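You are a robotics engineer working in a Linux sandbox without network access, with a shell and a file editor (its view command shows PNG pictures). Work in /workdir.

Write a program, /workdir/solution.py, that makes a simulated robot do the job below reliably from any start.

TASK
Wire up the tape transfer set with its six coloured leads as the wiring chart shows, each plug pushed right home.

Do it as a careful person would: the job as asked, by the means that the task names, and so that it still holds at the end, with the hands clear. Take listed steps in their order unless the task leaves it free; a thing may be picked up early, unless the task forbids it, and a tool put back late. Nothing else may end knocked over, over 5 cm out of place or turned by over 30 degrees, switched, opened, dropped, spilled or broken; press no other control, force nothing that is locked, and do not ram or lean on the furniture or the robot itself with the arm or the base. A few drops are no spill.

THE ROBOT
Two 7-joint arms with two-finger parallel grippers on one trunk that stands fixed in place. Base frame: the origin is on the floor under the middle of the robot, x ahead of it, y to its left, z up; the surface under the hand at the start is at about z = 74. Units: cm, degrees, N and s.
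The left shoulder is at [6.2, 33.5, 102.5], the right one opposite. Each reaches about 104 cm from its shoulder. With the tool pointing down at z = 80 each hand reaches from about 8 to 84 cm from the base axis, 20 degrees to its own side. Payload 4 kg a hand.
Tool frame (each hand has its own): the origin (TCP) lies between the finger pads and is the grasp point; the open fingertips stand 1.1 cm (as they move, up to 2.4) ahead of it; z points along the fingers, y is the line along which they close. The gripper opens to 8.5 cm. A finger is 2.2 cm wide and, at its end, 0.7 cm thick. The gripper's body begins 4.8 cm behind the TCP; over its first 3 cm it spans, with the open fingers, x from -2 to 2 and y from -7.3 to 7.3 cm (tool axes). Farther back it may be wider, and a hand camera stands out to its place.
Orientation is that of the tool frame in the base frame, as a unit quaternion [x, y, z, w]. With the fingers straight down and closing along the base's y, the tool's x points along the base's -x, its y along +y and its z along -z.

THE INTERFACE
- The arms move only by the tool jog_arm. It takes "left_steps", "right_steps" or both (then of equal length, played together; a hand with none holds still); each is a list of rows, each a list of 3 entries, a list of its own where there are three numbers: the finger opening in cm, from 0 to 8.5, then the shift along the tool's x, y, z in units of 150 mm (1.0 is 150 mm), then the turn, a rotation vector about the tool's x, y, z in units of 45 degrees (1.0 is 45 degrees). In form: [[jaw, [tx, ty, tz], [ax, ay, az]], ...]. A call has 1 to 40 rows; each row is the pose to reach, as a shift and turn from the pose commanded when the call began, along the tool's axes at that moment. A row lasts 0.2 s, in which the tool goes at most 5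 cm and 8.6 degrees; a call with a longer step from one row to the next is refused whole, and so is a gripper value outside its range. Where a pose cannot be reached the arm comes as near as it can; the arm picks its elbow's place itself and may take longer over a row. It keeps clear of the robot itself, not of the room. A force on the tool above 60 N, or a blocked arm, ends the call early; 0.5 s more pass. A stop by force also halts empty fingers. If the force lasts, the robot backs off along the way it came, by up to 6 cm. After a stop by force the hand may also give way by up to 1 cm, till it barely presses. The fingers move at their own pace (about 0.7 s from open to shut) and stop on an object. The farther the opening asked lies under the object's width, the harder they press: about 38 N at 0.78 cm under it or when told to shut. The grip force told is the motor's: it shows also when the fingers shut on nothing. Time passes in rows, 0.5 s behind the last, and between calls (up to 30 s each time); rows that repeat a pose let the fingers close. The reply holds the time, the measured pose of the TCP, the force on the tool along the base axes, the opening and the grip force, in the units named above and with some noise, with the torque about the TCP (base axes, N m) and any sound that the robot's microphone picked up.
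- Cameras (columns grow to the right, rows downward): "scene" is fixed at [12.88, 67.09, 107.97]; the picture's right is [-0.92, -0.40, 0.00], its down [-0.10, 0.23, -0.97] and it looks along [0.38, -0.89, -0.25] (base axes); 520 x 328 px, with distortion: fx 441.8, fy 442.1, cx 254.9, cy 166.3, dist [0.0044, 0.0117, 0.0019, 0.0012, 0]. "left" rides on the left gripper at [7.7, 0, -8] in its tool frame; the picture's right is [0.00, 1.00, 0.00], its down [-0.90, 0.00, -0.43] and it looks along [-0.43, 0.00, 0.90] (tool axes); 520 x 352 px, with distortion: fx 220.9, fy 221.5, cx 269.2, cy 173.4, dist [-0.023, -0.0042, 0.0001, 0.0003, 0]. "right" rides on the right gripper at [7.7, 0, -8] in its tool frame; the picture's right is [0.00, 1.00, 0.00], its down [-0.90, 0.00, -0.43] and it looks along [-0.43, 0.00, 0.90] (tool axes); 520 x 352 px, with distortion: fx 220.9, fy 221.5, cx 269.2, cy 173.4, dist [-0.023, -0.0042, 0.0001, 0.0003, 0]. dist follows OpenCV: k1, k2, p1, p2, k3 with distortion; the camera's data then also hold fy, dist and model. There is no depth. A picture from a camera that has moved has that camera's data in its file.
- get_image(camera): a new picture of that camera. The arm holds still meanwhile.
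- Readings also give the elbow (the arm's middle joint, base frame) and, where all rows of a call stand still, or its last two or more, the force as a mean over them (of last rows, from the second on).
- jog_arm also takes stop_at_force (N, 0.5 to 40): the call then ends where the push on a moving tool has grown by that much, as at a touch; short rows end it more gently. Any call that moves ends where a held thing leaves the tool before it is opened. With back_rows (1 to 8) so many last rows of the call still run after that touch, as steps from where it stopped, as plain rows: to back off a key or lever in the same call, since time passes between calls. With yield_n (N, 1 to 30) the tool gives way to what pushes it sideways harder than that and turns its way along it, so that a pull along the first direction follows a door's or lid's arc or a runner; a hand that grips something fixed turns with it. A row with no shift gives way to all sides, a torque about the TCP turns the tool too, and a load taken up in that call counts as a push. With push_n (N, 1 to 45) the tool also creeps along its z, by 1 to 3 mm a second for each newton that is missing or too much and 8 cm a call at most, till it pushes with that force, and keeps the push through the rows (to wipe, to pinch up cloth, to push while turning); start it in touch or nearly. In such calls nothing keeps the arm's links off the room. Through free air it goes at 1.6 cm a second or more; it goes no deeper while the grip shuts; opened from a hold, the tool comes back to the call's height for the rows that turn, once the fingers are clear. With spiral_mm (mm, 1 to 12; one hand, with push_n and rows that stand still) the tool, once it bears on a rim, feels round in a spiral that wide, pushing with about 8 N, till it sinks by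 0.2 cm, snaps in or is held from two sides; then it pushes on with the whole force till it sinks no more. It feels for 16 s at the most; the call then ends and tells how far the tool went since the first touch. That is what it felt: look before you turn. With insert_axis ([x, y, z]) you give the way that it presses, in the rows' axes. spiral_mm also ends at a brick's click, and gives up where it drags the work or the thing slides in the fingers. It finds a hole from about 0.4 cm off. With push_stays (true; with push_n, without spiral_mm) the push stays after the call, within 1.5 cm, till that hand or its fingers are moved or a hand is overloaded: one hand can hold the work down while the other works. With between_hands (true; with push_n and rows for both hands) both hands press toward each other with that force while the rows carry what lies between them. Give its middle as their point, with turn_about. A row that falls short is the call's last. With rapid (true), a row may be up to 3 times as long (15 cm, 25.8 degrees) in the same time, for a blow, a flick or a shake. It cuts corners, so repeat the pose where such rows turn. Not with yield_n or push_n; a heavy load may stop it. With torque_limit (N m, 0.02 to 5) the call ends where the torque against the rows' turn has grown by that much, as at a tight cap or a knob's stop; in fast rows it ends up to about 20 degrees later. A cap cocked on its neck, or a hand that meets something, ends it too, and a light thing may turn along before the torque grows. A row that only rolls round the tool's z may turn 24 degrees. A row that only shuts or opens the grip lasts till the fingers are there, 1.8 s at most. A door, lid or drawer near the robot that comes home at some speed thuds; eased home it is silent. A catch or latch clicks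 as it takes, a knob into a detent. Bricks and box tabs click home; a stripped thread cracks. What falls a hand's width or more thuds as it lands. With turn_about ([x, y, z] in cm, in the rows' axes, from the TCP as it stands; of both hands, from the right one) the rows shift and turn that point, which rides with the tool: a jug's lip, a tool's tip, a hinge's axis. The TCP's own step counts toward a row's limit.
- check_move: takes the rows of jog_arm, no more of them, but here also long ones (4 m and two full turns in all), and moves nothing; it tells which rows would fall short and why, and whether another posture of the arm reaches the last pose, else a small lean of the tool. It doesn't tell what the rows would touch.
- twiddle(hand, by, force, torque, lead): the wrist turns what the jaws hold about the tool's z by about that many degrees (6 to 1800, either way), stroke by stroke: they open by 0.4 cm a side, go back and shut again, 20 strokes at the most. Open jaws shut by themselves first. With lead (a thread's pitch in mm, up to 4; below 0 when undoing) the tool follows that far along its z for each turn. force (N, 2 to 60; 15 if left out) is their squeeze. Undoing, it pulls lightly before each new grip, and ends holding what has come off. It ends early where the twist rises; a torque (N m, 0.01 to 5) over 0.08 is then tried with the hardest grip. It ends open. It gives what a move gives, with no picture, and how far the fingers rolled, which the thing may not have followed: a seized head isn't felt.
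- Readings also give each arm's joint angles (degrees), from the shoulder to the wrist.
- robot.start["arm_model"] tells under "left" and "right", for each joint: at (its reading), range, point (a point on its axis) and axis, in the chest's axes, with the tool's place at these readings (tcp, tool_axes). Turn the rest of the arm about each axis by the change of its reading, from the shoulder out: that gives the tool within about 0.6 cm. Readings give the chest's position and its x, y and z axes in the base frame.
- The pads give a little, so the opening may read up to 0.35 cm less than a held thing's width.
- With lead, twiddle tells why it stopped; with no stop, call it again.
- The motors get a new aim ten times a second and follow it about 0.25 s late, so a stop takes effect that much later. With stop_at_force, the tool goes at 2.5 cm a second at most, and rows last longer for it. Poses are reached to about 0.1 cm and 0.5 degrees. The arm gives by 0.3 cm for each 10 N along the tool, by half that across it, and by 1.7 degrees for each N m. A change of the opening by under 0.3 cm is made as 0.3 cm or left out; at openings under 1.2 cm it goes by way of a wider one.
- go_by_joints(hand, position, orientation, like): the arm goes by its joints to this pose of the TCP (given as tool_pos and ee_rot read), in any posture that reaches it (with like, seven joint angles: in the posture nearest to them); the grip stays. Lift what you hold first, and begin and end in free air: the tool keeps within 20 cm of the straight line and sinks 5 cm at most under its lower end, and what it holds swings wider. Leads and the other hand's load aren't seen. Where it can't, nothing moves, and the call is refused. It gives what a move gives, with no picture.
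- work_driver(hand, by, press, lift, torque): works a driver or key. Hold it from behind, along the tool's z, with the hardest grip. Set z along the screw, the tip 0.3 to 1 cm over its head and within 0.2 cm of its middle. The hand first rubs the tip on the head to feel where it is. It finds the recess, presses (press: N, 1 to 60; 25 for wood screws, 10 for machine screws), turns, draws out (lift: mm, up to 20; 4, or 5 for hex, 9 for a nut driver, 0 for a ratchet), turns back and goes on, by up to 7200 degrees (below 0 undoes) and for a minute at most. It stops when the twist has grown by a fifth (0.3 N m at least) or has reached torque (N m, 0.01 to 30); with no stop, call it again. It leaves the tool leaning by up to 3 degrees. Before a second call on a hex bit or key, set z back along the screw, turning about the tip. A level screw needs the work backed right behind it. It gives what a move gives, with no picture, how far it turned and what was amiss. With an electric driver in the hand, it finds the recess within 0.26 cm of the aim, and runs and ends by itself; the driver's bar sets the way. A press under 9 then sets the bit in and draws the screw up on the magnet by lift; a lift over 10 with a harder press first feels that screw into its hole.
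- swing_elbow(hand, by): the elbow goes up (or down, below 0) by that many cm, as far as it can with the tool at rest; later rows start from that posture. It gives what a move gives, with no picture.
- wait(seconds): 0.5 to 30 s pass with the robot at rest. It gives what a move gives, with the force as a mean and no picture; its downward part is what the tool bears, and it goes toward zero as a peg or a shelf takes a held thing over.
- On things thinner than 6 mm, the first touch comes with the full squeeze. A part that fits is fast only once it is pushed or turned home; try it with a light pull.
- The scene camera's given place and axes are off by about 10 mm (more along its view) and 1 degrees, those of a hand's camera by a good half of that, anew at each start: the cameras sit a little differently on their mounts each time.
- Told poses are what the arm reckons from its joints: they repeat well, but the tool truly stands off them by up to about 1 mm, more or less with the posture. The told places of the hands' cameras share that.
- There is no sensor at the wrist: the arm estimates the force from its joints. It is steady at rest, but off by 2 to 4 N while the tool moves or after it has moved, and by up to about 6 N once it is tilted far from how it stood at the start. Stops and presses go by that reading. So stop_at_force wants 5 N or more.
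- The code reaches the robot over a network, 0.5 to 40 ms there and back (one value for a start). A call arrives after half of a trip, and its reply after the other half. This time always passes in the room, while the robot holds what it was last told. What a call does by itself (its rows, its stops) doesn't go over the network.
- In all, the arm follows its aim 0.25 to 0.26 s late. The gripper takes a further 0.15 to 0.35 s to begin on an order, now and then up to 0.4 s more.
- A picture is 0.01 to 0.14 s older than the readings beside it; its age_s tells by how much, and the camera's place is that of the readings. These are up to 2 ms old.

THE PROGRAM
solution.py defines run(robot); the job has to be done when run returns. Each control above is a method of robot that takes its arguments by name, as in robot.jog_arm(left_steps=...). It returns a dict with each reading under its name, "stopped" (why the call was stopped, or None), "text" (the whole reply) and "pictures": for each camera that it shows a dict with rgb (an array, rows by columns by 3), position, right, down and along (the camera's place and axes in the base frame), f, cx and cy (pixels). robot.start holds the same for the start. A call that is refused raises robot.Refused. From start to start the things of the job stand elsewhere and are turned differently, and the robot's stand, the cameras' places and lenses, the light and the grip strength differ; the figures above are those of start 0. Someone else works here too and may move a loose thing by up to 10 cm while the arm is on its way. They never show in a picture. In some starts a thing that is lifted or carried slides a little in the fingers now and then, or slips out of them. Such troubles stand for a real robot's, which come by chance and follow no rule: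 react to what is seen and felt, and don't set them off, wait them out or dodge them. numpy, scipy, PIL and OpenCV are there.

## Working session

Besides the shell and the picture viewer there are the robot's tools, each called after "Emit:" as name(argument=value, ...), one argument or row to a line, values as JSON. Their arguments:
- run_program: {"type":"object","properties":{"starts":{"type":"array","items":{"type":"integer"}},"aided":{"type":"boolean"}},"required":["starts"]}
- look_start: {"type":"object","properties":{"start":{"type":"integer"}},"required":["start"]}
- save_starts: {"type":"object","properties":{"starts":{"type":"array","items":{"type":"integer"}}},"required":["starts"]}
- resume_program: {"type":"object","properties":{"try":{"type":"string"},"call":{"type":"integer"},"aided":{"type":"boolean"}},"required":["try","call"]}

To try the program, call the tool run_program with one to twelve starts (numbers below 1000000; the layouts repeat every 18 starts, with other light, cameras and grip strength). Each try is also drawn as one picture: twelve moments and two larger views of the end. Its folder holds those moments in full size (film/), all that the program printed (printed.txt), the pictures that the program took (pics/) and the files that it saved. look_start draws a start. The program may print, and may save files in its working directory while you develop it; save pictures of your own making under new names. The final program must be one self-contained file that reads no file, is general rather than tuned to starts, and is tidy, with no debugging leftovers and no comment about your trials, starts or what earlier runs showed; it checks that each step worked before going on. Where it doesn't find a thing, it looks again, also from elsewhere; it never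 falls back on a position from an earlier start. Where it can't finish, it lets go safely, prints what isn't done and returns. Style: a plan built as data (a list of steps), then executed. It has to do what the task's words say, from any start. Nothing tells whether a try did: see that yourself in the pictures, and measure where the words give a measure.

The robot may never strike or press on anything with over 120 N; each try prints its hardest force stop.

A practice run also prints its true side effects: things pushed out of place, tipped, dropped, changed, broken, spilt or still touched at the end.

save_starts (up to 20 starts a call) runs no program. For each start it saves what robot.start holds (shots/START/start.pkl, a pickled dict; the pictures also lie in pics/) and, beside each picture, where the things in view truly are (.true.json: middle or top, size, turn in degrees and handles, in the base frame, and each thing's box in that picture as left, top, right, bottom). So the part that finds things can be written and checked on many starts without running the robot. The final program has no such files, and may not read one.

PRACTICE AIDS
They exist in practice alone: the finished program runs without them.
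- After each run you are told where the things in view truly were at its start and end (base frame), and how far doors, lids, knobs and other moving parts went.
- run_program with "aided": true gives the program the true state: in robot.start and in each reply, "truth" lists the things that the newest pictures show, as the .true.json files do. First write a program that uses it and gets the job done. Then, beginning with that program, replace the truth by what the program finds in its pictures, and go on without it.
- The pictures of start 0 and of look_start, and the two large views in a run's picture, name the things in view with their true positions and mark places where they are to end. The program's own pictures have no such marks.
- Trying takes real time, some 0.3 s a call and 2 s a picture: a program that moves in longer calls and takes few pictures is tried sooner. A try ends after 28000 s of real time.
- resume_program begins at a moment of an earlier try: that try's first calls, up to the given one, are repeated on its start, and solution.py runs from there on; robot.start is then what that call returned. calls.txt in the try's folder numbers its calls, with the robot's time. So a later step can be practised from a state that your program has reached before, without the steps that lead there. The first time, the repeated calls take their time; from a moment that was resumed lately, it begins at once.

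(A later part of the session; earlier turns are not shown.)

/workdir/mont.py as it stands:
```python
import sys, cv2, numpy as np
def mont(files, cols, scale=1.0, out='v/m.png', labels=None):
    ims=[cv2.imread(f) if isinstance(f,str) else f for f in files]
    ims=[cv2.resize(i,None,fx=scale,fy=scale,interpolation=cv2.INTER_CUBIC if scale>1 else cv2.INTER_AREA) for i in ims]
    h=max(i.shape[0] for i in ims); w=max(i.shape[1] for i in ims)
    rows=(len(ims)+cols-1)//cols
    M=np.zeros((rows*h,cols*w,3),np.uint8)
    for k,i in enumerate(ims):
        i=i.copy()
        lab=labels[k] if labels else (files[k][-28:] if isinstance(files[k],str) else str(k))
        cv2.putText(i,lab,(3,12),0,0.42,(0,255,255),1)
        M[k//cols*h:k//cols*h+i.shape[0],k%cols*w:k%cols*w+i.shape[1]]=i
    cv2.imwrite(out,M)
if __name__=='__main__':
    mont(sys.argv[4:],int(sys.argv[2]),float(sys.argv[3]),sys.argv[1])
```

View /workdir/v/a.png

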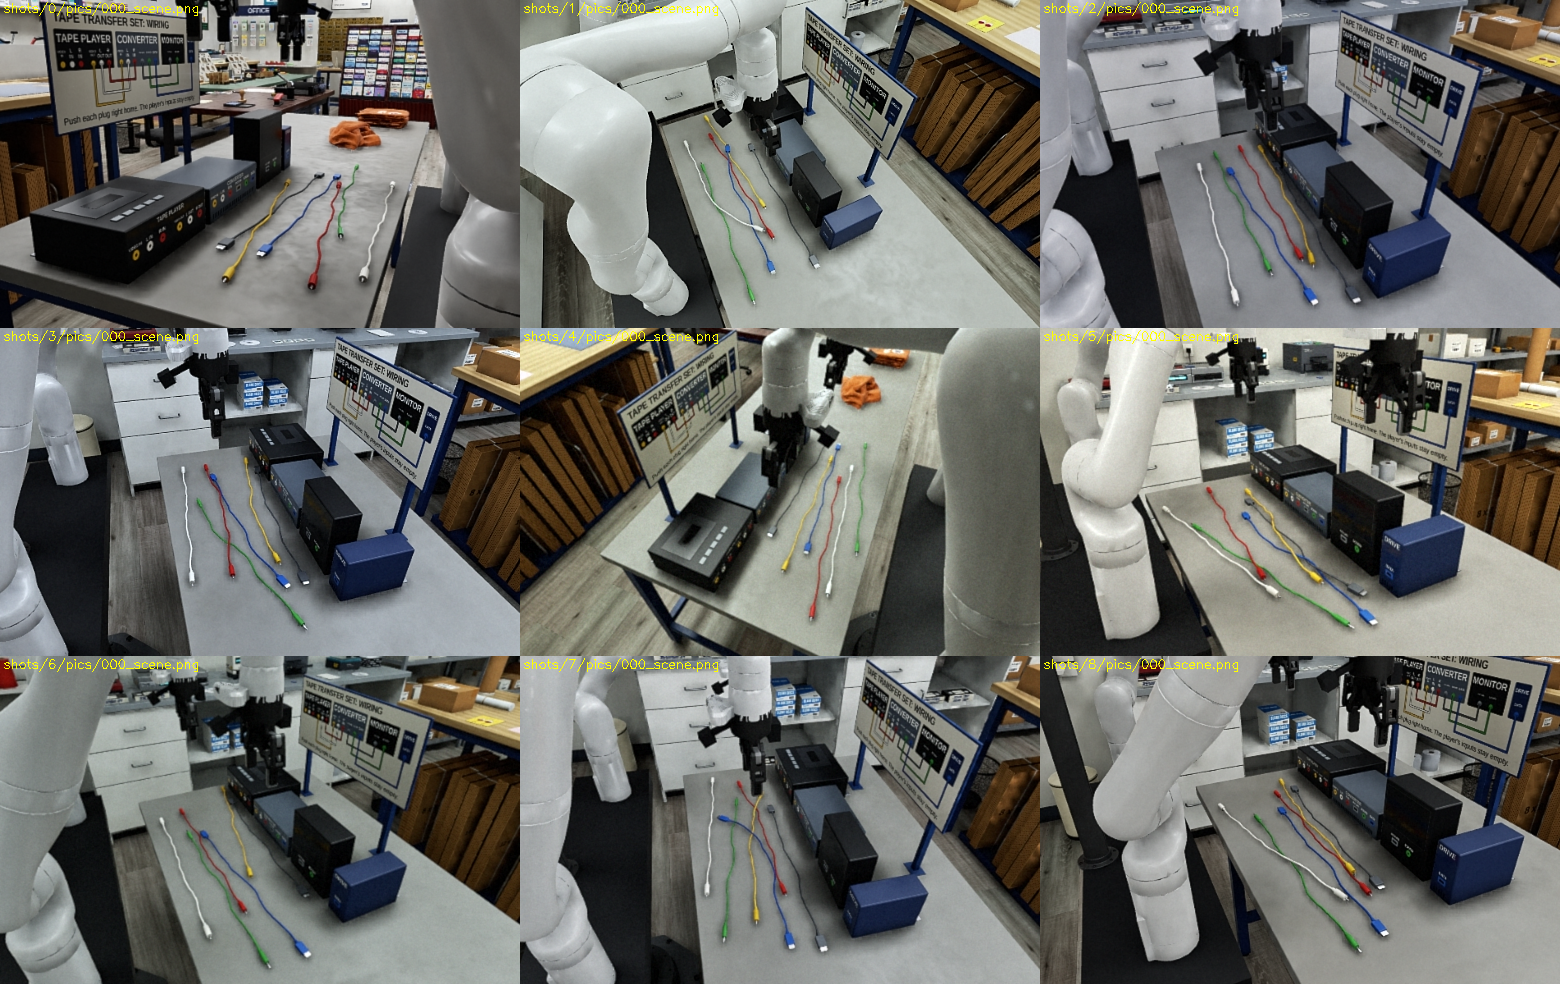

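View /workdir/v/b.png

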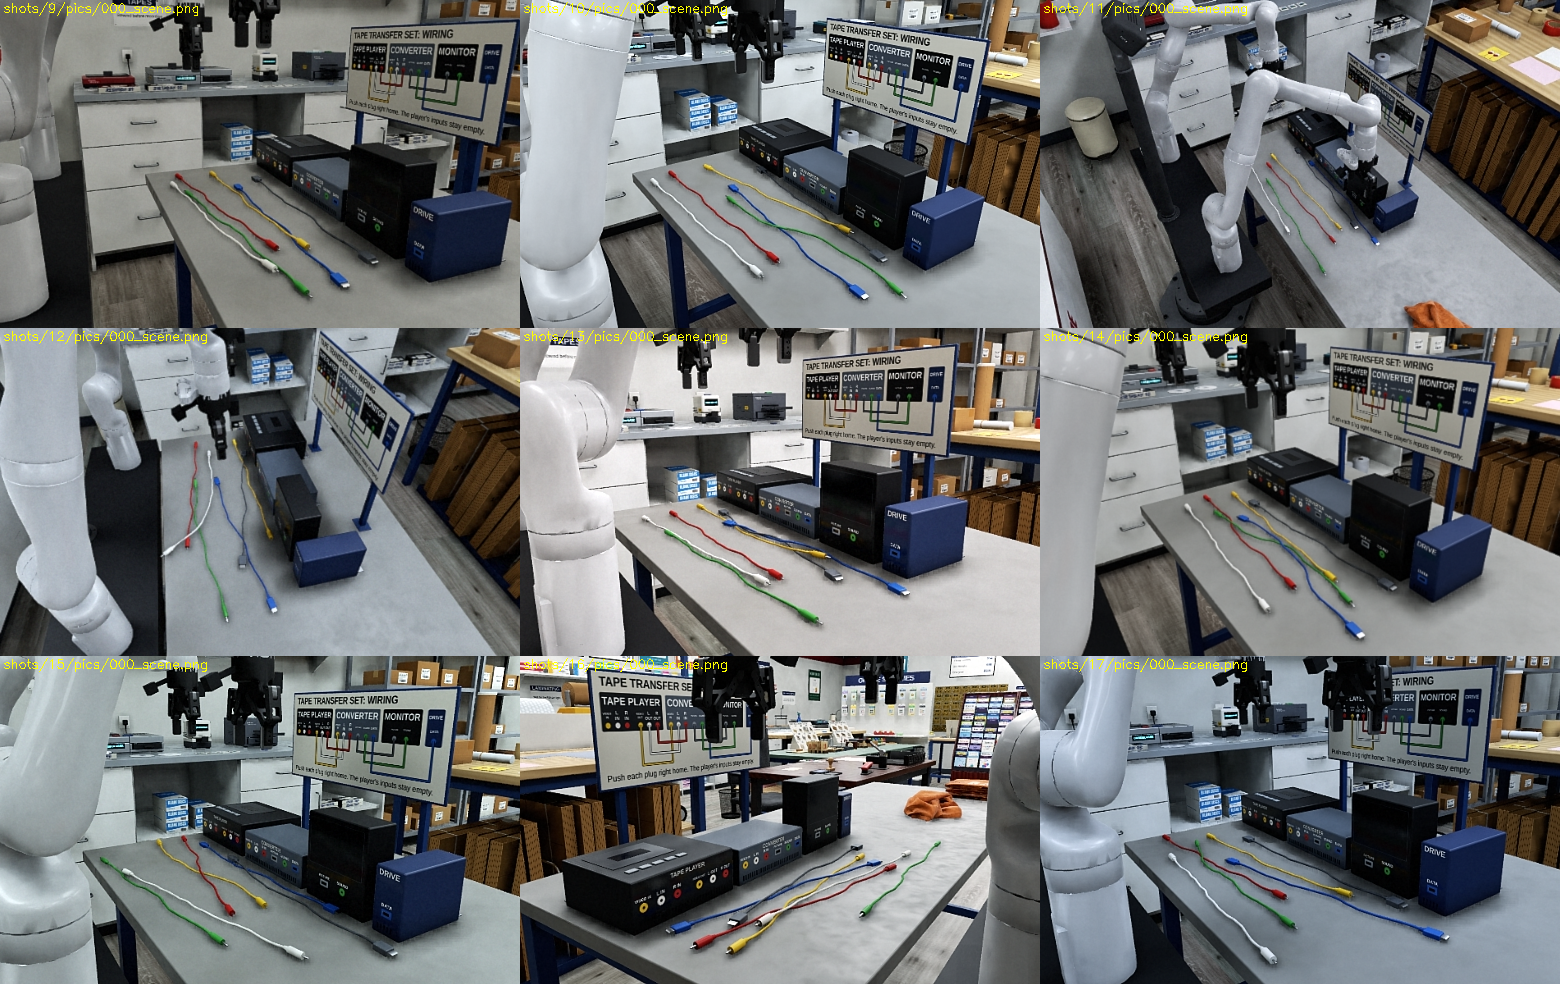

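View /workdir/v/c.png

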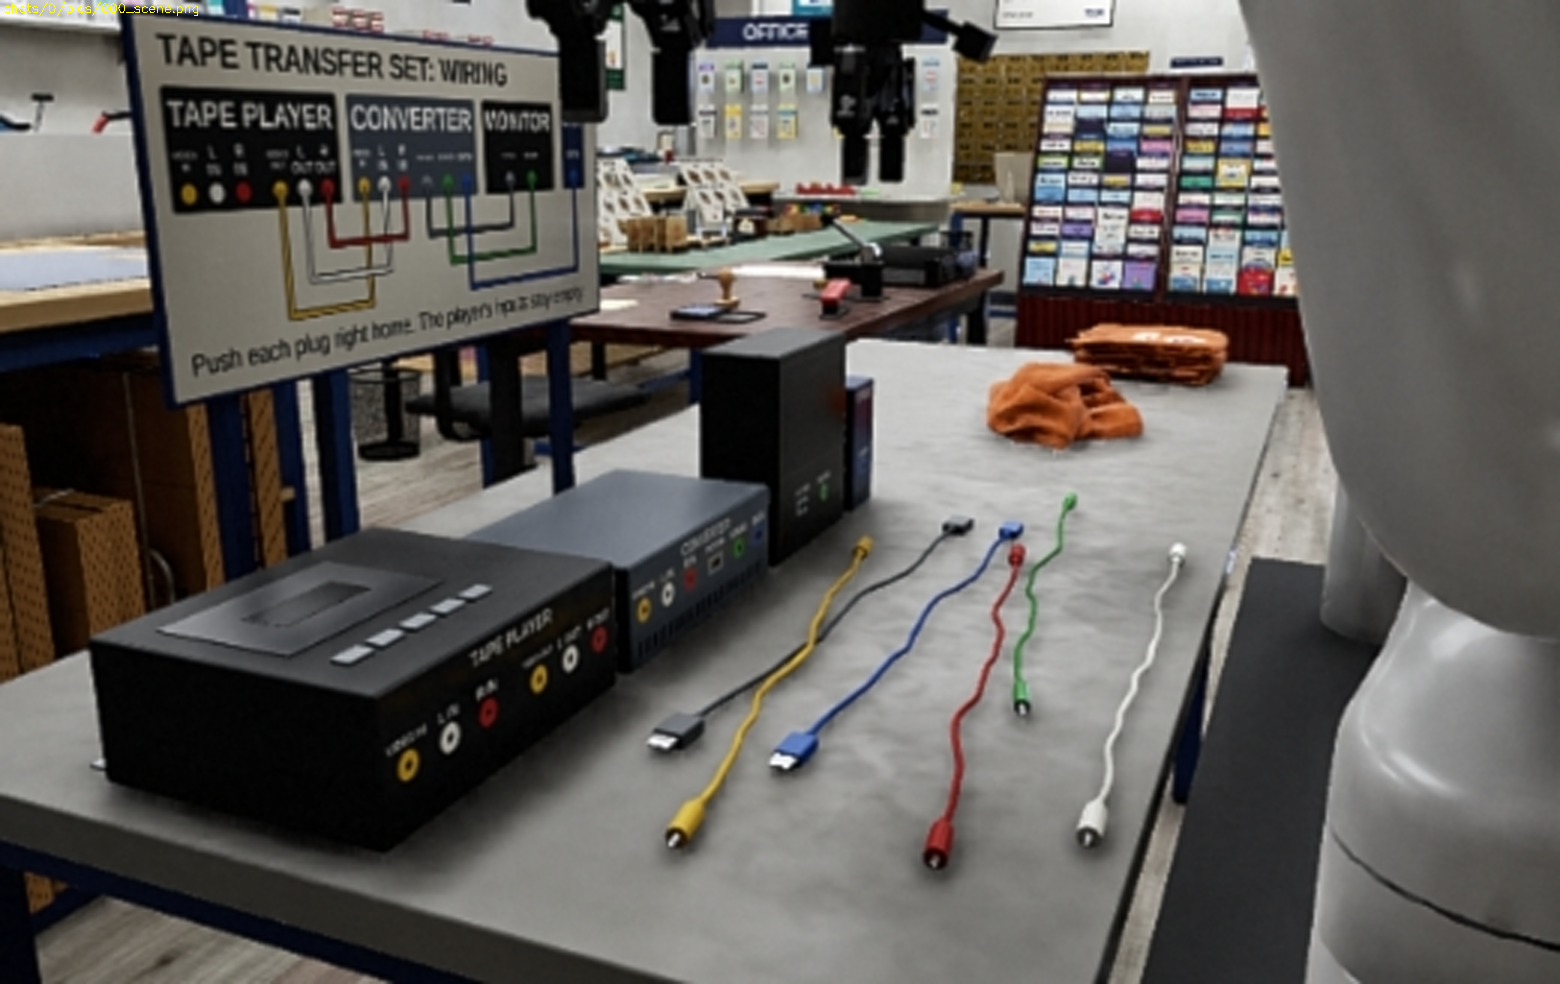

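```bash
cd /workdir; python3 mont.py v/a.png 3 1 shots/{0,1,2,3,4,5,6,7,8}/pics/000_left.png
python3 mont.py v/b.png 3 1 shots/{0,1,2,3,4,5,6,7,8}/pics/000_right.png
python3 - <<'E'
import json,pickle,glob
for s in range(18):
    st=pickle.load(open(f'shots/{s}/start.pkl','rb'))
    print('==',s,st['left_tool_pos'],st['left_ee_rot'],st['right_tool_pos'],st['right_ee_rot'],st['chest position'], st['pictures']['left']['rgb'].shape, st['pictures']['left']['f'],st['pictures']['right']['f'])
    th={}
    for c in('scene','left','right'):
        for t in json.load(open(f'shots/{s}/pics/000_{c}.true.json'))['things']:
            th[(t['name'],tuple(t['centre']))]=t
    print('   ','; '.join(f"{k[0][:-5]} {k[1]} y{t.get('yaw')} t{t.get('tilt')}" for k,t in sorted(th.items()) if 'plug' in k[0]))
    print('   ',set((k[0],tuple(t.get('size',[]))) for k,t in th.items() if 'lead' not in k[0]))
E
```

```text
== 0 [45.51, 6.78, 109.77] [0.0, 1.0, 0.0, 0.001] [48.46, -39.83, 105.38] [0.001, 1.0, 0.0, 0.002] [0.01, 0.01, 102.48] (352, 520, 3) 220.9 220.9
    green (27.2, -8.4, 74.5) y15.0 t90; green (33.4, -56.7, 74.5) y-175.0 t90; grey (40.9, -43.6, 74.5) y176.0 t90; grey (44.4, 4.5, 74.5) y-4.0 t90; red (26.9, 10.8, 74.6) y9.0 t90; red (34.0, -37.0, 74.6) y-171.0 t90; white (20.3, 5.6, 74.6) y2.0 t90; white (21.9, -42.6, 74.6) y-178.0 t90; yellow (39.1, 14.1, 74.6) y8.0 t90; yellow (46.4, -33.6, 74.6) y-171.0 t90
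    {('green plug', (1.0, 1.0, 5.1)), ('red plug', (1.2, 1.2, 4.7)), ('yellow plug', (1.2, 1.2, 4.7)), ('grey plug', (2.0, 1.1, 4.6)), ('white plug', (1.2, 1.2, 4.7))}
== 1 [51.09, 18.54, 102.75] [0.0, 1.0, 0.0, 0.0] [40.56, -21.76, 109.88] [0.002, 1.0, 0.001, -0.001] [0.01, -0.01, 102.48] (352, 520, 3) 220.9 220.9
    green (25.8, -42.6, 74.5) y179.0 t90; green (27.0, 6.1, 74.5) y-1.0 t90; grey (45.8, -41.5, 74.5) y179.0 t90; grey (46.6, 6.7, 74.5) y-1.0 t90; red (34.4, 19.5, 74.6) y4.0 t90; red (38.1, -28.6, 74.6) y-176.0 t90; white (24.5, 20.0, 74.6) y2.0 t90; white (35.5, -25.3, 74.6) y-139.0 t88; yellow (36.0, 30.4, 74.6) y5.0 t90; yellow (40.3, -17.8, 74.6) y-175.0 t90
    {('green plug', (1.0, 1.0, 5.1)), ('red plug', (1.2, 1.2, 4.7)), ('yellow plug', (1.2, 1.2, 4.7)), ('grey plug', (2.0, 1.1, 4.6)), ('white plug', (1.2, 1.2, 4.7))}
== 2 [52.11, 25.22, 101.61] [-0.001, 1.0, -0.001, 0.001] [40.23, -22.27, 110.54] [0.0, 1.0, 0.0, 0.001] [0.02, 0.0, 102.48] (352, 520, 3) 220.9 220.9
    green (39.4, -24.4, 74.5) y179.0 t90; green (40.4, 24.3, 74.5) y-1.0 t90; grey (52.5, -37.8, 74.5) y177.0 t90; grey (55.4, 10.3, 74.7) y-1.0 t90; red (47.0, -24.0, 74.6) y178.0 t90; red (48.6, 24.3, 74.6) y-2.0 t90; white (30.5, -28.9, 74.6) y176.0 t90; white (34.2, 19.3, 74.6) y-4.0 t90; yellow (48.9, -26.4, 74.6) y166.0 t90; yellow (54.6, 21.5, 74.6) y-3.0 t90
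    {('green plug', (1.0, 1.0, 5.1)), ('red plug', (1.2, 1.2, 4.7)), ('yellow plug', (1.2, 1.2, 4.7)), ('grey plug', (2.0, 1.1, 4.6)), ('white plug', (1.2, 1.2, 4.7))}
== 3 [45.17, 30.12, 110.83] [0.0, 1.0, 0.001, 0.0] [44.65, -11.03, 108.54] [0.0, 1.0, 0.0, 0.0] [-0.0, 0.01, 102.48] (352, 520, 3) 220.9 220.9
    green (42.9, 8.4, 74.5) y5.0 t90; green (56.0, -38.2, 74.5) y-165.0 t90; grey (61.3, -27.3, 74.5) y179.0 t90; grey (64.8, 20.7, 74.5) y-9.0 t90; red (45.7, -20.9, 74.6) y175.0 t90; red (48.6, 27.1, 74.6) y-2.0 t90; white (36.2, -20.4, 74.6) y174.0 t90; white (40.8, 27.6, 74.6) y-6.0 t90; yellow (57.4, -19.9, 74.6) y-177.0 t90; yellow (62.8, 27.8, 74.6) y-13.0 t90
    {('green plug', (1.0, 1.0, 5.1)), ('red plug', (1.2, 1.2, 4.7)), ('yellow plug', (1.2, 1.2, 4.7)), ('grey plug', (2.0, 1.1, 4.6)), ('white plug', (1.2, 1.2, 4.7))}
== 4 [44.63, 11.0, 109.02] [0.0, 1.0, 0.0, 0.0] [45.94, -29.04, 106.24] [0.0, 1.0, 0.0, 0.0] [0.01, 0.01, 102.49] (352, 520, 3) 220.9 220.9
    green (26.4, -1.2, 74.5) y10.0 t90; green (35.1, -49.2, 74.5) y-170.0 t90; grey (49.3, -45.3, 74.5) y178.0 t90; grey (51.0, 2.9, 74.5) y-2.0 t90; red (31.9, 21.3, 74.6) y8.0 t90; red (39.0, -26.4, 74.6) y-172.0 t90; white (30.0, 14.0, 74.6) y8.0 t90; white (36.6, -33.8, 74.6) y-172.0 t90; yellow (43.0, 12.3, 74.6) y2.0 t90; yellow (44.9, -36.0, 74.6) y-178.0 t90
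    {('green plug', (1.0, 1.0, 5.1)), ('red plug', (1.2, 1.2, 4.7)), ('yellow plug', (1.2, 1.2, 4.7)), ('grey plug', (2.0, 1.1, 4.6)), ('white plug', (1.2, 1.2, 4.7))}
== 5 [45.37, 7.63, 103.63] [-0.001, 1.0, 0.0, 0.0] [51.77, -43.2, 106.65] [-0.001, 1.0, 0.0, 0.0] [-0.01, -0.0, 102.49] (352, 520, 3) 220.9 220.9
    green (25.6, -4.6, 74.5) y16.0 t90; green (38.7, -51.5, 74.5) y-164.0 t90; grey (43.1, 2.6, 74.5) y0.0 t90; grey (45.9, -45.1, 74.6) y-163.0 t89; red (31.7, -31.6, 74.6) y175.0 t88; red (35.6, 16.5, 74.6) y-5.0 t90; white (21.1, 9.1, 74.6) y12.0 t90; white (31.4, -38.1, 74.6) y-168.0 t90; yellow (41.1, -38.3, 74.6) y-175.0 t90; yellow (45.5, 9.6, 74.6) y-2.0 t90
    {('green plug', (1.0, 1.0, 5.1)), ('red plug', (1.2, 1.2, 4.7)), ('yellow plug', (1.2, 1.2, 4.7)), ('grey plug', (2.0, 1.1, 4.6)), ('white plug', (1.2, 1.2, 4.7))}
== 6 [44.05, 13.13, 104.61] [0.0, 1.0, 0.0, 0.0] [48.14, -25.25, 108.18] [0.0, 1.0, 0.0, 0.001] [-0.01, 0.01, 102.48] (352, 520, 3) 220.9 220.9
    green (39.2, 7.1, 74.5) y3.0 t90; green (41.4, -41.6, 74.5) y-177.0 t90; grey (58.2, 19.7, 74.7) y-2.0 t91; grey (58.4, -28.5, 74.5) y-179.0 t90; red (40.5, 21.1, 74.6) y3.0 t90; red (42.7, -27.2, 74.6) y-177.0 t90; white (32.9, -30.3, 74.6) y180.0 t90; white (33.0, 18.0, 74.6) y0.0 t90; yellow (49.1, -17.0, 74.6) y168.0 t90; yellow (59.1, 30.3, 74.6) y-12.0 t90
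    {('green plug', (1.0, 1.0, 5.1)), ('red plug', (1.2, 1.2, 4.7)), ('yellow plug', (1.2, 1.2, 4.7)), ('grey plug', (2.0, 1.1, 4.6)), ('white plug', (1.2, 1.2, 4.7))}
== 7 [49.61, 22.21, 101.1] [-0.001, 1.0, 0.0, 0.0] [43.56, -14.78, 106.59] [0.0, 1.0, 0.001, 0.001] [0.0, 0.0, 102.48] (352, 520, 3) 220.9 220.9
    green (33.8, -28.0, 74.5) y167.0 t90; green (44.3, 19.5, 74.5) y-13.0 t90; grey (54.4, -35.2, 74.5) y180.0 t90; grey (54.4, 13.0, 74.5) y0.0 t90; red (46.9, 28.9, 74.6) y6.0 t90; red (49.9, -19.1, 74.6) y-177.0 t90; white (31.2, -14.8, 74.6) y172.0 t90; white (38.0, 33.0, 74.6) y-8.0 t90; yellow (41.7, -25.3, 74.6) y170.0 t90; yellow (53.0, 21.3, 74.6) y-27.0 t88
    {('green plug', (1.0, 1.0, 5.1)), ('red plug', (1.2, 1.2, 4.7)), ('yellow plug', (1.2, 1.2, 4.7)), ('grey plug', (2.0, 1.1, 4.6)), ('white plug', (1.2, 1.2, 4.7))}
== 8 [45.11, 8.82, 107.16] [-0.001, 1.0, 0.0, 0.0] [46.39, -28.31, 104.94] [0.0, 1.0, 0.0, 0.001] [-0.01, -0.0, 102.48] (352, 520, 3) 220.9 220.9
    green (33.8, 1.8, 74.5) y1.0 t90; green (34.7, -46.8, 74.5) y-178.0 t90; grey (47.5, -34.4, 74.5) y179.0 t90; grey (49.8, 13.8, 74.5) y-9.0 t90; red (43.8, 12.8, 74.6) y1.0 t90; red (44.3, -35.5, 74.6) y-179.0 t90; white (26.7, 11.8, 74.6) y9.0 t90; white (38.8, -34.8, 74.6) y-165.0 t90; yellow (45.0, -28.1, 74.6) y176.0 t90; yellow (48.1, 20.0, 74.6) y-9.0 t90
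    {('green plug', (1.0, 1.0, 5.1)), ('red plug', (1.2, 1.2, 4.7)), ('yellow plug', (1.2, 1.2, 4.7)), ('grey plug', (2.0, 1.1, 4.6)), ('white plug', (1.2, 1.2, 4.7))}
== 9 [44.41, 11.88, 104.78] [0.0, 1.0, 0.0, 0.0] [42.89, -33.4, 111.14] [-0.001, 1.0, 0.0, 0.0] [-0.01, 0.0, 102.48] (352, 520, 3) 220.9 220.9
    green (40.5, 2.7, 74.5) y9.0 t90; green (46.6, -45.7, 74.5) y-175.0 t90; grey (60.6, 7.3, 74.5) y2.0 t90; grey (62.0, -40.9, 74.5) y-178.0 t90; red (41.1, 16.9, 74.6) y9.0 t90; red (48.2, -30.9, 74.6) y-171.0 t90; white (38.3, 10.3, 74.6) y8.0 t90; white (44.7, -37.6, 74.6) y-165.0 t90; yellow (50.7, 15.7, 74.6) y4.0 t90; yellow (53.8, -32.5, 74.6) y-175.0 t89
    {('green plug', (1.0, 1.0, 5.1)), ('red plug', (1.2, 1.2, 4.7)), ('yellow plug', (1.2, 1.2, 4.7)), ('grey plug', (2.0, 1.1, 4.6)), ('white plug', (1.2, 1.2, 4.7))}
== 10 [43.75, 14.0, 109.89] [-0.001, 1.0, 0.0, 0.0] [43.35, -15.33, 111.03] [0.0, 1.0, 0.0, 0.0] [-0.0, -0.01, 102.47] (352, 520, 3) 220.9 220.9
    green (48.6, 4.9, 74.5) y1.0 t90; green (57.3, -41.9, 74.5) y173.0 t90; grey (62.0, -32.5, 74.5) y177.0 t90; grey (64.7, 15.7, 74.5) y-3.0 t90; red (41.9, 26.8, 74.6) y2.0 t90; red (43.8, -21.4, 74.6) y-178.0 t90; white (35.9, 24.8, 74.6) y3.0 t90; white (38.7, -23.5, 74.6) y-177.0 t90; yellow (52.5, 25.6, 74.6) y13.0 t90; yellow (63.3, -21.5, 74.6) y-167.0 t89
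    {('green plug', (1.0, 1.0, 5.1)), ('red plug', (1.2, 1.2, 4.7)), ('yellow plug', (1.2, 1.2, 4.7)), ('grey plug', (2.0, 1.1, 4.6)), ('white plug', (1.2, 1.2, 4.7))}
== 11 [45.55, 6.1, 111.74] [0.0, 1.0, 0.0, 0.0] [50.8, -46.28, 102.28] [-0.001, 1.0, -0.001, 0.0] [0.01, -0.01, 102.49] (352, 520, 3) 220.9 220.9
    green (33.1, -53.1, 74.5) y175.0 t90; green (36.9, -4.6, 74.5) y-4.0 t90; grey (54.8, -42.1, 74.5) y175.0 t90; grey (57.8, 5.9, 74.5) y-1.0 t90; red (41.9, 4.2, 74.6) y2.0 t90; red (43.5, -44.1, 74.6) y-178.0 t90; white (31.1, -31.5, 74.6) y175.0 t90; white (35.2, 16.6, 74.6) y-5.0 t90; yellow (46.3, 8.2, 74.6) y3.0 t90; yellow (48.9, -40.0, 74.6) y-177.0 t90
    {('green plug', (1.0, 1.0, 5.1)), ('red plug', (1.2, 1.2, 4.7)), ('yellow plug', (1.2, 1.2, 4.7)), ('grey plug', (2.0, 1.1, 4.6)), ('white plug', (1.2, 1.2, 4.7))}
== 12 [47.42, 38.76, 103.03] [0.0, 1.0, 0.0, 0.0] [37.53, -3.36, 102.03] [0.0, 1.0, 0.0, 0.001] [-0.0, -0.01, 102.5] (352, 520, 3) 220.9 220.9
    green (29.4, 15.4, 74.5) y-3.0 t90; green (32.2, -33.0, 74.5) y-175.0 t90; grey (39.1, -19.7, 74.6) y167.0 t88; grey (48.9, 27.4, 74.6) y-15.0 t88; red (24.8, -10.3, 74.6) y172.0 t90; red (31.6, 37.6, 74.6) y-8.0 t90; white (19.3, -11.9, 74.7) y119.0 t85; white (35.9, 30.3, 74.6) y-6.0 t90; yellow (46.7, 35.5, 74.6) y2.0 t90; yellow (48.6, -12.7, 74.6) y-178.0 t90
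    {('green plug', (1.0, 1.0, 5.1)), ('red plug', (1.2, 1.2, 4.7)), ('yellow plug', (1.2, 1.2, 4.7)), ('grey plug', (2.0, 1.1, 4.6)), ('white plug', (1.2, 1.2, 4.7))}
== 13 [43.44, 15.16, 107.66] [0.0, 1.0, 0.0, 0.0] [39.02, -24.35, 111.19] [0.001, 1.0, 0.001, 0.001] [0.01, 0.01, 102.46] (352, 520, 3) 220.9 220.9
    green (31.5, 6.3, 74.5) y3.0 t90; green (34.3, -42.3, 74.5) y-177.0 t90; grey (46.7, -33.0, 74.5) y170.0 t90; grey (49.9, 14.5, 74.5) y-7.0 t90; red (38.3, 21.0, 74.6) y0.0 t90; red (38.4, -27.3, 74.6) y-180.0 t90; white (30.8, 20.3, 74.6) y5.0 t90; white (35.2, -27.8, 74.6) y-175.0 t90; yellow (47.3, 23.4, 74.6) y1.0 t90; yellow (50.8, -24.3, 74.6) y-158.0 t88
    {('green plug', (1.0, 1.0, 5.1)), ('red plug', (1.2, 1.2, 4.7)), ('yellow plug', (1.2, 1.2, 4.7)), ('grey plug', (2.0, 1.1, 4.6)), ('white plug', (1.2, 1.2, 4.7))}
== 14 [43.49, 32.56, 110.12] [0.0, 1.0, 0.0, 0.001] [45.26, -7.83, 110.25] [-0.001, 1.0, 0.0, 0.0] [-0.01, 0.01, 102.48] (352, 520, 3) 220.9 220.9
    green (48.9, 26.6, 74.5) y4.0 t88; green (53.9, -21.0, 74.5) y172.0 t90; grey (60.1, 26.1, 74.5) y4.0 t90; grey (63.3, -22.0, 74.5) y-176.0 t90; red (47.7, -10.9, 74.6) y177.0 t90; red (50.4, 37.1, 74.6) y1.0 t90; white (40.0, -13.6, 74.6) y176.0 t90; white (43.5, 34.6, 74.6) y-4.0 t90; yellow (55.9, -13.7, 74.6) y177.0 t90; yellow (58.2, 34.5, 74.6) y-3.0 t90
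    {('green plug', (1.0, 1.0, 5.1)), ('red plug', (1.2, 1.2, 4.7)), ('yellow plug', (1.2, 1.2, 4.7)), ('grey plug', (2.0, 1.1, 4.6)), ('white plug', (1.2, 1.2, 4.7))}
== 15 [47.27, 26.85, 105.07] [0.0, 1.0, 0.0, 0.001] [45.04, -9.24, 105.01] [-0.001, 1.0, 0.001, 0.001] [-0.0, 0.03, 102.49] (352, 520, 3) 220.9 220.9
    green (25.7, 27.9, 74.5) y7.0 t90; green (32.0, -20.4, 74.5) y-173.0 t90; grey (52.7, -36.2, 74.5) y-180.0 t90; grey (52.9, 11.9, 74.8) y-6.0 t89; red (38.6, -12.3, 74.6) y169.0 t90; red (49.6, 34.6, 74.6) y-13.0 t90; white (28.1, 16.5, 74.6) y14.0 t90; white (40.1, -30.3, 74.6) y-166.0 t90; yellow (42.3, 34.8, 74.6) y-11.0 t90; yellow (45.3, -12.6, 74.6) y173.0 t90
    {('green plug', (1.0, 1.0, 5.1)), ('red plug', (1.2, 1.2, 4.7)), ('yellow plug', (1.2, 1.2, 4.7)), ('grey plug', (2.0, 1.1, 4.6)), ('white plug', (1.2, 1.2, 4.7))}
== 16 [44.57, 31.12, 104.07] [0.0, 1.0, 0.0, 0.001] [37.55, -2.08, 109.71] [0.0, 1.0, 0.0, 0.001] [0.01, -0.01, 102.49] (352, 520, 3) 220.9 220.9
    green (31.6, 14.3, 74.5) y2.0 t90; green (33.6, -34.3, 74.5) y-178.0 t90; grey (46.9, 29.0, 74.6) y11.0 t90; grey (49.0, -19.0, 74.5) y179.0 t90; red (36.4, -9.2, 74.6) y168.0 t90; red (46.2, 37.8, 74.6) y-5.0 t90; white (37.0, -20.8, 74.6) y173.0 t90; white (43.1, 27.0, 74.7) y-3.0 t87; yellow (41.4, 35.9, 74.6) y2.0 t90; yellow (44.9, -12.1, 74.6) y180.0 t90
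    {('green plug', (1.0, 1.0, 5.1)), ('red plug', (1.2, 1.2, 4.7)), ('yellow plug', (1.2, 1.2, 4.7)), ('grey plug', (2.0, 1.1, 4.6)), ('white plug', (1.2, 1.2, 4.7))}
== 17 [53.79, 7.61, 104.42] [0.0, 1.0, 0.0, 0.0] [49.79, -35.35, 105.09] [-0.001, 1.0, -0.001, 0.001] [-0.01, 0.01, 102.49] (352, 520, 3) 220.9 220.9
    green (34.1, -37.5, 74.5) y180.0 t90; green (37.8, 10.8, 74.5) y-18.0 t90; grey (49.8, 5.3, 74.5) y4.0 t90; grey (53.3, -42.8, 74.5) y-176.0 t90; red (32.9, 20.0, 74.6) y2.0 t90; red (38.4, -27.9, 74.6) y-173.0 t90; white (26.4, -43.9, 74.6) y177.0 t90; white (29.1, 4.4, 74.6) y-3.0 t90; yellow (42.7, 13.4, 74.6) y5.0 t90; yellow (48.7, -34.5, 74.6) y-167.0 t90
    {('green plug', (1.0, 1.0, 5.1)), ('red plug', (1.2, 1.2, 4.7)), ('yellow plug', (1.2, 1.2, 4.7)), ('grey plug', (2.0, 1.1, 4.6)), ('white plug', (1.2, 1.2, 4.7))}
```

View /workdir/v/a.png

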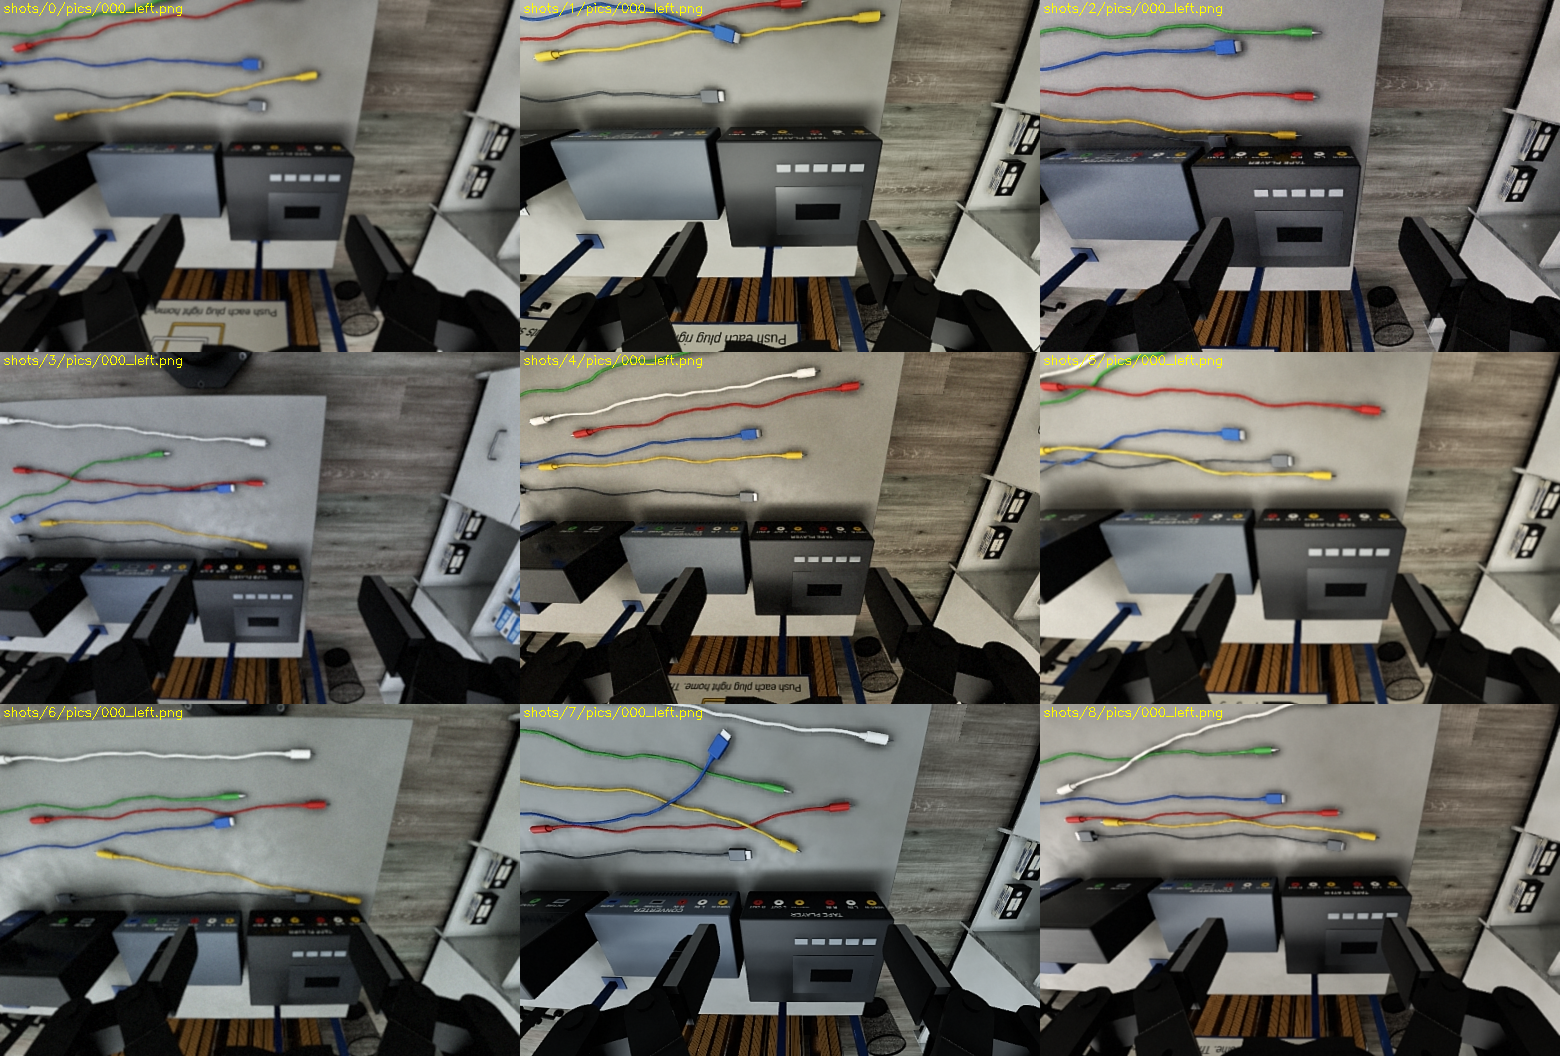

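View /workdir/v/b.png

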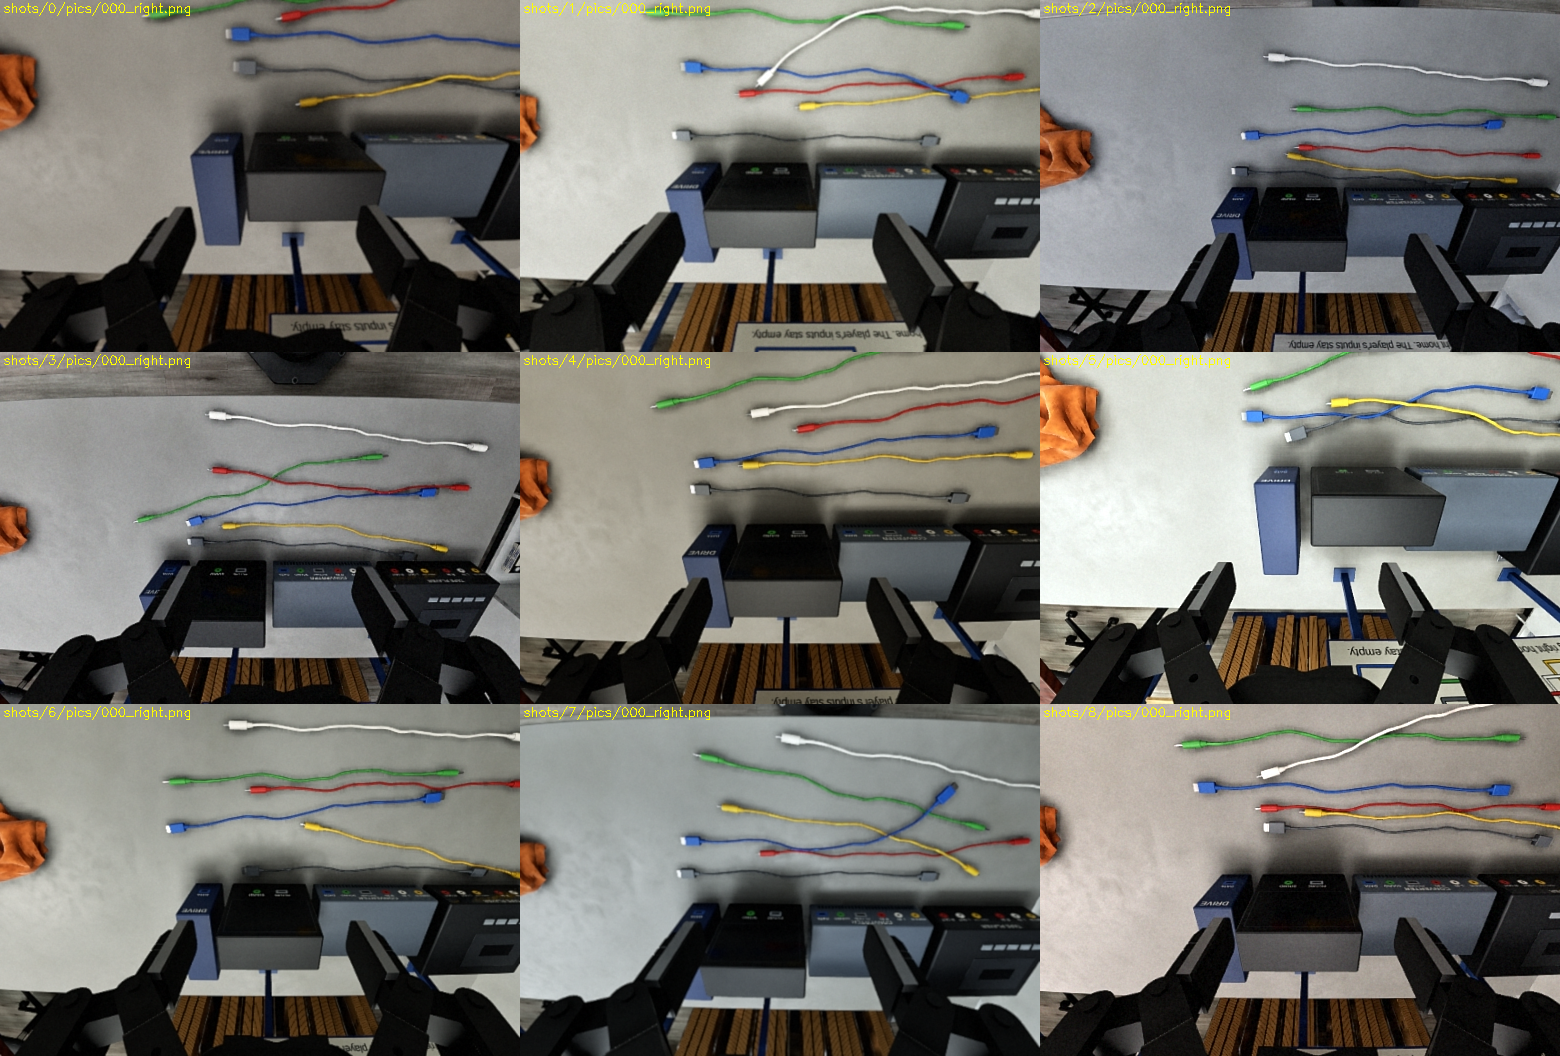

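```bash
cd /workdir; cat > base0.py <<'E'
import numpy as np, pickle, time
from scipy.spatial.transform import Rotation as Rot

def frame(yaw, pitch, flip=False):
    """heading yaw(deg), pitch from vertical; camera behind unless flip"""
    R0=np.diag([-1.,1,-1])
    R=Rot.from_euler('z',yaw,degrees=True).as_matrix()@Rot.from_euler('y',-pitch,degrees=True).as_matrix()@R0
    if flip: R=R@np.diag([-1.,-1,1])
    return R
class Bot:
    def __init__(s,robot):
        s.r=robot; s.last=robot.start; s.n=0
        s.jaw={h:min(8.5,s.last[h+'_width']) for h in('left','right')}
    def pose(s,h):
        return np.array(s.last[h+'_tool_pos']),Rot.from_quat(s.last[h+'_ee_rot']).as_matrix()
    def rows(s,h,p,R,jaw,step=4.0,turn=7.0,hold=0):
        p0,R0=s.pose(h)
        d=R0.T@(np.array(p)-p0); w=Rot.from_matrix(R0.T@R).as_rotvec(degrees=True)
        n=max(1,int(np.ceil(max(np.linalg.norm(d)/step,np.linalg.norm(w)/turn))))
        rows=[[jaw,list(d*k/n/15),list(w*k/n/45)] for k in range(1,n+1)]
        return rows+[rows[-1]]*hold
    def move(s,h,p,R=None,jaw=None,step=4.0,turn=7.0,hold=1,**kw):
        if R is None: R=s.pose(h)[1]
        if jaw is not None: s.jaw[h]=jaw
        rows=s.rows(h,p,R,s.jaw[h],step,turn,hold)
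        t=time.time()
        s.last=s.r.jog_arm(**{h+'_steps':rows[:40]},**kw)
        q,Q=s.pose(h)
        print('move',h,np.round(p,2),'err',np.round(q-p,2),np.round(np.degrees(Rot.from_matrix(Q@R.T).as_rotvec()),2),'F',s.last[h+'_force'],'w',s.last[h+'_width'],'J',s.last[h+'_joint angles'],'stop',s.last['stopped'],'pics',list(s.last.get('pictures',{})),'t',s.last['time_s'],'rt %.1f'%(time.time()-t))
        return s.last
    def snap(s,cam,name=None):
        t=time.time()
        r=s.r.get_image(camera=cam); s.last=r
        pickle.dump(r,open(f'snap_{s.n:03d}_{name or cam}.pkl','wb')); s.n+=1
        print('snap',s.n-1,cam,'rt %.1f'%(time.time()-t))
        return r['pictures'][cam]
E
cat base0.py > solution.py; cat >> solution.py <<'E'
def run(robot):
    b=Bot(robot)
    import os; print(os.getcwd(), os.listdir('.'), [a for a in dir(robot) if not a.startswith('_')])
    b.move('right',[40,-45,100],frame(0,0))
    b.move('left',[40,0,95],frame(0,30)); print(b.last['text'])
    b.snap('left'); print(b.last['text'])
    b.move('left',[45,10,82],frame(0,30)); b.snap('left')
    b.move('left',[45,-3,82],frame(0,30)); b.snap('left')
    b.move('left',[45,-16,82],frame(0,30)); b.snap('left')
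    b.move('left',[44,4.5,82],frame(0,0)); b.snap('left')
    b.move('left',[44,4.5,78],frame(0,0)); b.snap('left')
    b.move('left',[35,10,78],frame(0,0)); b.snap('left')
    b.snap('scene')
    b.move('left',[40,15,100],frame(0,50)); b.snap('left')
    b.move('right',[45,-35,82],frame(0,30)); b.snap('right')
    b.move('right',[45,-20,82],frame(0,30)); b.snap('right')
    b.move('right',[40,-43,78],frame(0,0)); b.snap('right')
    b.move('right',[45,-20,105],frame(0,70)); b.snap('right')
    b.snap('scene')
E
```

```text
(no output)
```

Emit:
run_program(
  starts=[0],
  aided=true,
)

```text
start 0: the program crashed; ended at 3 s after 3 calls; force stops 0; side effects: none; picture: runs/002_start0/film.png
truly, at the start (base frame, cm): yellow lead middle [42.8, -9.7, 74.4]; yellow plug middle [39.1, 14.1, 74.6], turned 8.0 degrees; yellow plug middle [46.4, -33.6, 74.6], turned -171.0 degrees; white lead middle [21.2, -18.5, 74.3]; white plug middle [20.3, 5.6, 74.6], turned 2.0 degrees; white plug middle [21.9, -42.6, 74.6], turned -178.0 degrees; red lead middle [30.6, -13.1, 74.3]; red plug middle [26.9, 10.8, 74.6], turned 9.0 degrees; red plug middle [34.0, -37.0, 74.6], turned -171.0 degrees; grey lead middle [42.6, -19.6, 74.3]; grey plug middle [44.4, 4.5, 74.5], turned -4.0 degrees; grey plug middle [40.9, -43.6, 74.5], turned 176.0 degrees; green lead middle [31.0, -32.4, 74.2]; green plug middle [27.2, -8.4, 74.5], turned 15.0 degrees; green plug middle [33.4, -56.7, 74.5], turned -175.0 degrees; blue lead middle [36.8, -20.4, 74.2]
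truly, at the end (base frame, cm): yellow lead middle [42.8, -9.7, 74.4]; yellow plug middle [39.1, 14.1, 74.6], turned 8.0 degrees; yellow plug middle [46.4, -33.6, 74.6], turned -171.0 degrees; white lead middle [21.2, -18.5, 74.3]; white plug middle [20.3, 5.6, 74.6], turned 2.0 degrees; white plug middle [21.9, -42.6, 74.6], turned -178.0 degrees; red lead middle [30.6, -13.1, 74.3]; red plug middle [26.9, 10.8, 74.6], turned 9.0 degrees; red plug middle [34.0, -37.0, 74.6], turned -171.0 degrees; grey lead middle [42.6, -19.6, 74.3]; grey plug middle [44.4, 4.5, 74.5], turned -4.0 degrees; grey plug middle [40.9, -43.6, 74.5], turned 176.0 degrees; green lead middle [31.0, -32.4, 74.2]; green plug middle [27.2, -8.4, 74.5], turned 15.0 degrees; green plug middle [33.4, -56.7, 74.5], turned -175.0 degrees; blue lead middle [36.8, -20.4, 74.2]
/workdir/runs/002_start0 ['.link', 'solution.py', 'printed.txt', 'pics'] ['Refused', 'start']
move right [ 40 -45 100] err [-0.08 -0.03 -0.02] [ 0.11  0.11 -0.11] F [-0.7, -1.4, -0.8] w 8.51 J [26.9, 14.0, 57.8, 105.6, -12.8, 67.4, -144.9] stop None pics [] t 1.4 rt 1.1
move left [40  0 95] err [ 0.01  0.01 -0.06] [-0.19 -0.02 -0.17] F [-0.9, 0.5, 1.0] w 8.51 J [64.7, 19.2, 5.5, 111.4, 38.7, 40.0, 92.3] stop None pics [] t 3.2 rt 1.4
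time_s: 3.2
left_tool_pos: [40.01, 0.01, 94.94]
left_ee_rot: [0.001, 0.966, -0.002, 0.259]
left_force: [-0.9, 0.5, 1.0]
left_ft_torque: [0.05, -0.04, 0.1]
left_width: 8.51
left_gripper_force: 0.0
left_joint angles: [64.7, 19.2, 5.5, 111.4, 38.7, 40.0, 92.3]
left_elbow: [12.4, 20.7, 142.22]
right_tool_pos: [39.95, -45.02, 100.0]
right_ee_rot: [0.001, 1.0, 0.0, -0.001]
right_force: [-0.9, -1.2, -0.4]
right_ft_torque: [0.04, -0.03, 0.01]
right_width: 8.51
right_gripper_force: 0.0
right_joint angles: [26.8, 14.1, 57.8, 105.5, -12.8, 67.5, -144.9]
right_elbow: [16.0, -28.91, 143.19]
left joints allow a turn about the tool's z of: [90.0, -280.0]
chest position: [0.01, 0.01, 102.48]
chest axes: [[1.0, 0.0, 0.0], [0.0, 1.0, 0.0], [0.0, 0.0, 1.0]]
snap 0 left rt 0.8
taken
Traceback (most recent call last):
  File "solution.py", line 43, in run
    b.move('left',[45,10,82],frame(0,30)); b.snap('left')
    ~~~~~~^^^^^^^^^^^^^^^^^^^^^^^^^^^^^^^
  File "solution.py", line 25, in move
    rows=s.rows(h,p,R,s.jaw[h],step,turn,hold)
  File "solution.py", line 17, in rows
    p0,R0=s.pose(h)
          ~~~~~~^^^
  File "solution.py", line 15, in pose
    return np.array(s.last[h+'_tool_pos']),Rot.from_quat(s.last[h+'_ee_rot']).as_matrix()
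                    ~~~~~~^^^^^^^^^^^^^^^
KeyError: 'left_tool_pos'
```

```bash
cd /workdir; sed -i "s/r=s.r.get_image(camera=cam); s.last=r/r=dict(s.last,**s.r.get_image(camera=cam))/" base0.py solution.py; cat runs/002_start0/calls.txt; ls runs/002_start0 runs/002_start0/pics
```

```text
1 1.4 s jog_arm
2 3.2 s jog_arm
3 3.3 s get_image
runs/002_start0:
calls.txt
film
film.png
pics
printed.txt
snap_000_left.pkl
solution.py

runs/002_start0/pics:
000_left.json
000_left.png
000_right.json
000_right.png
000_scene.json
000_scene.png
003_left.json
003_left.png
```

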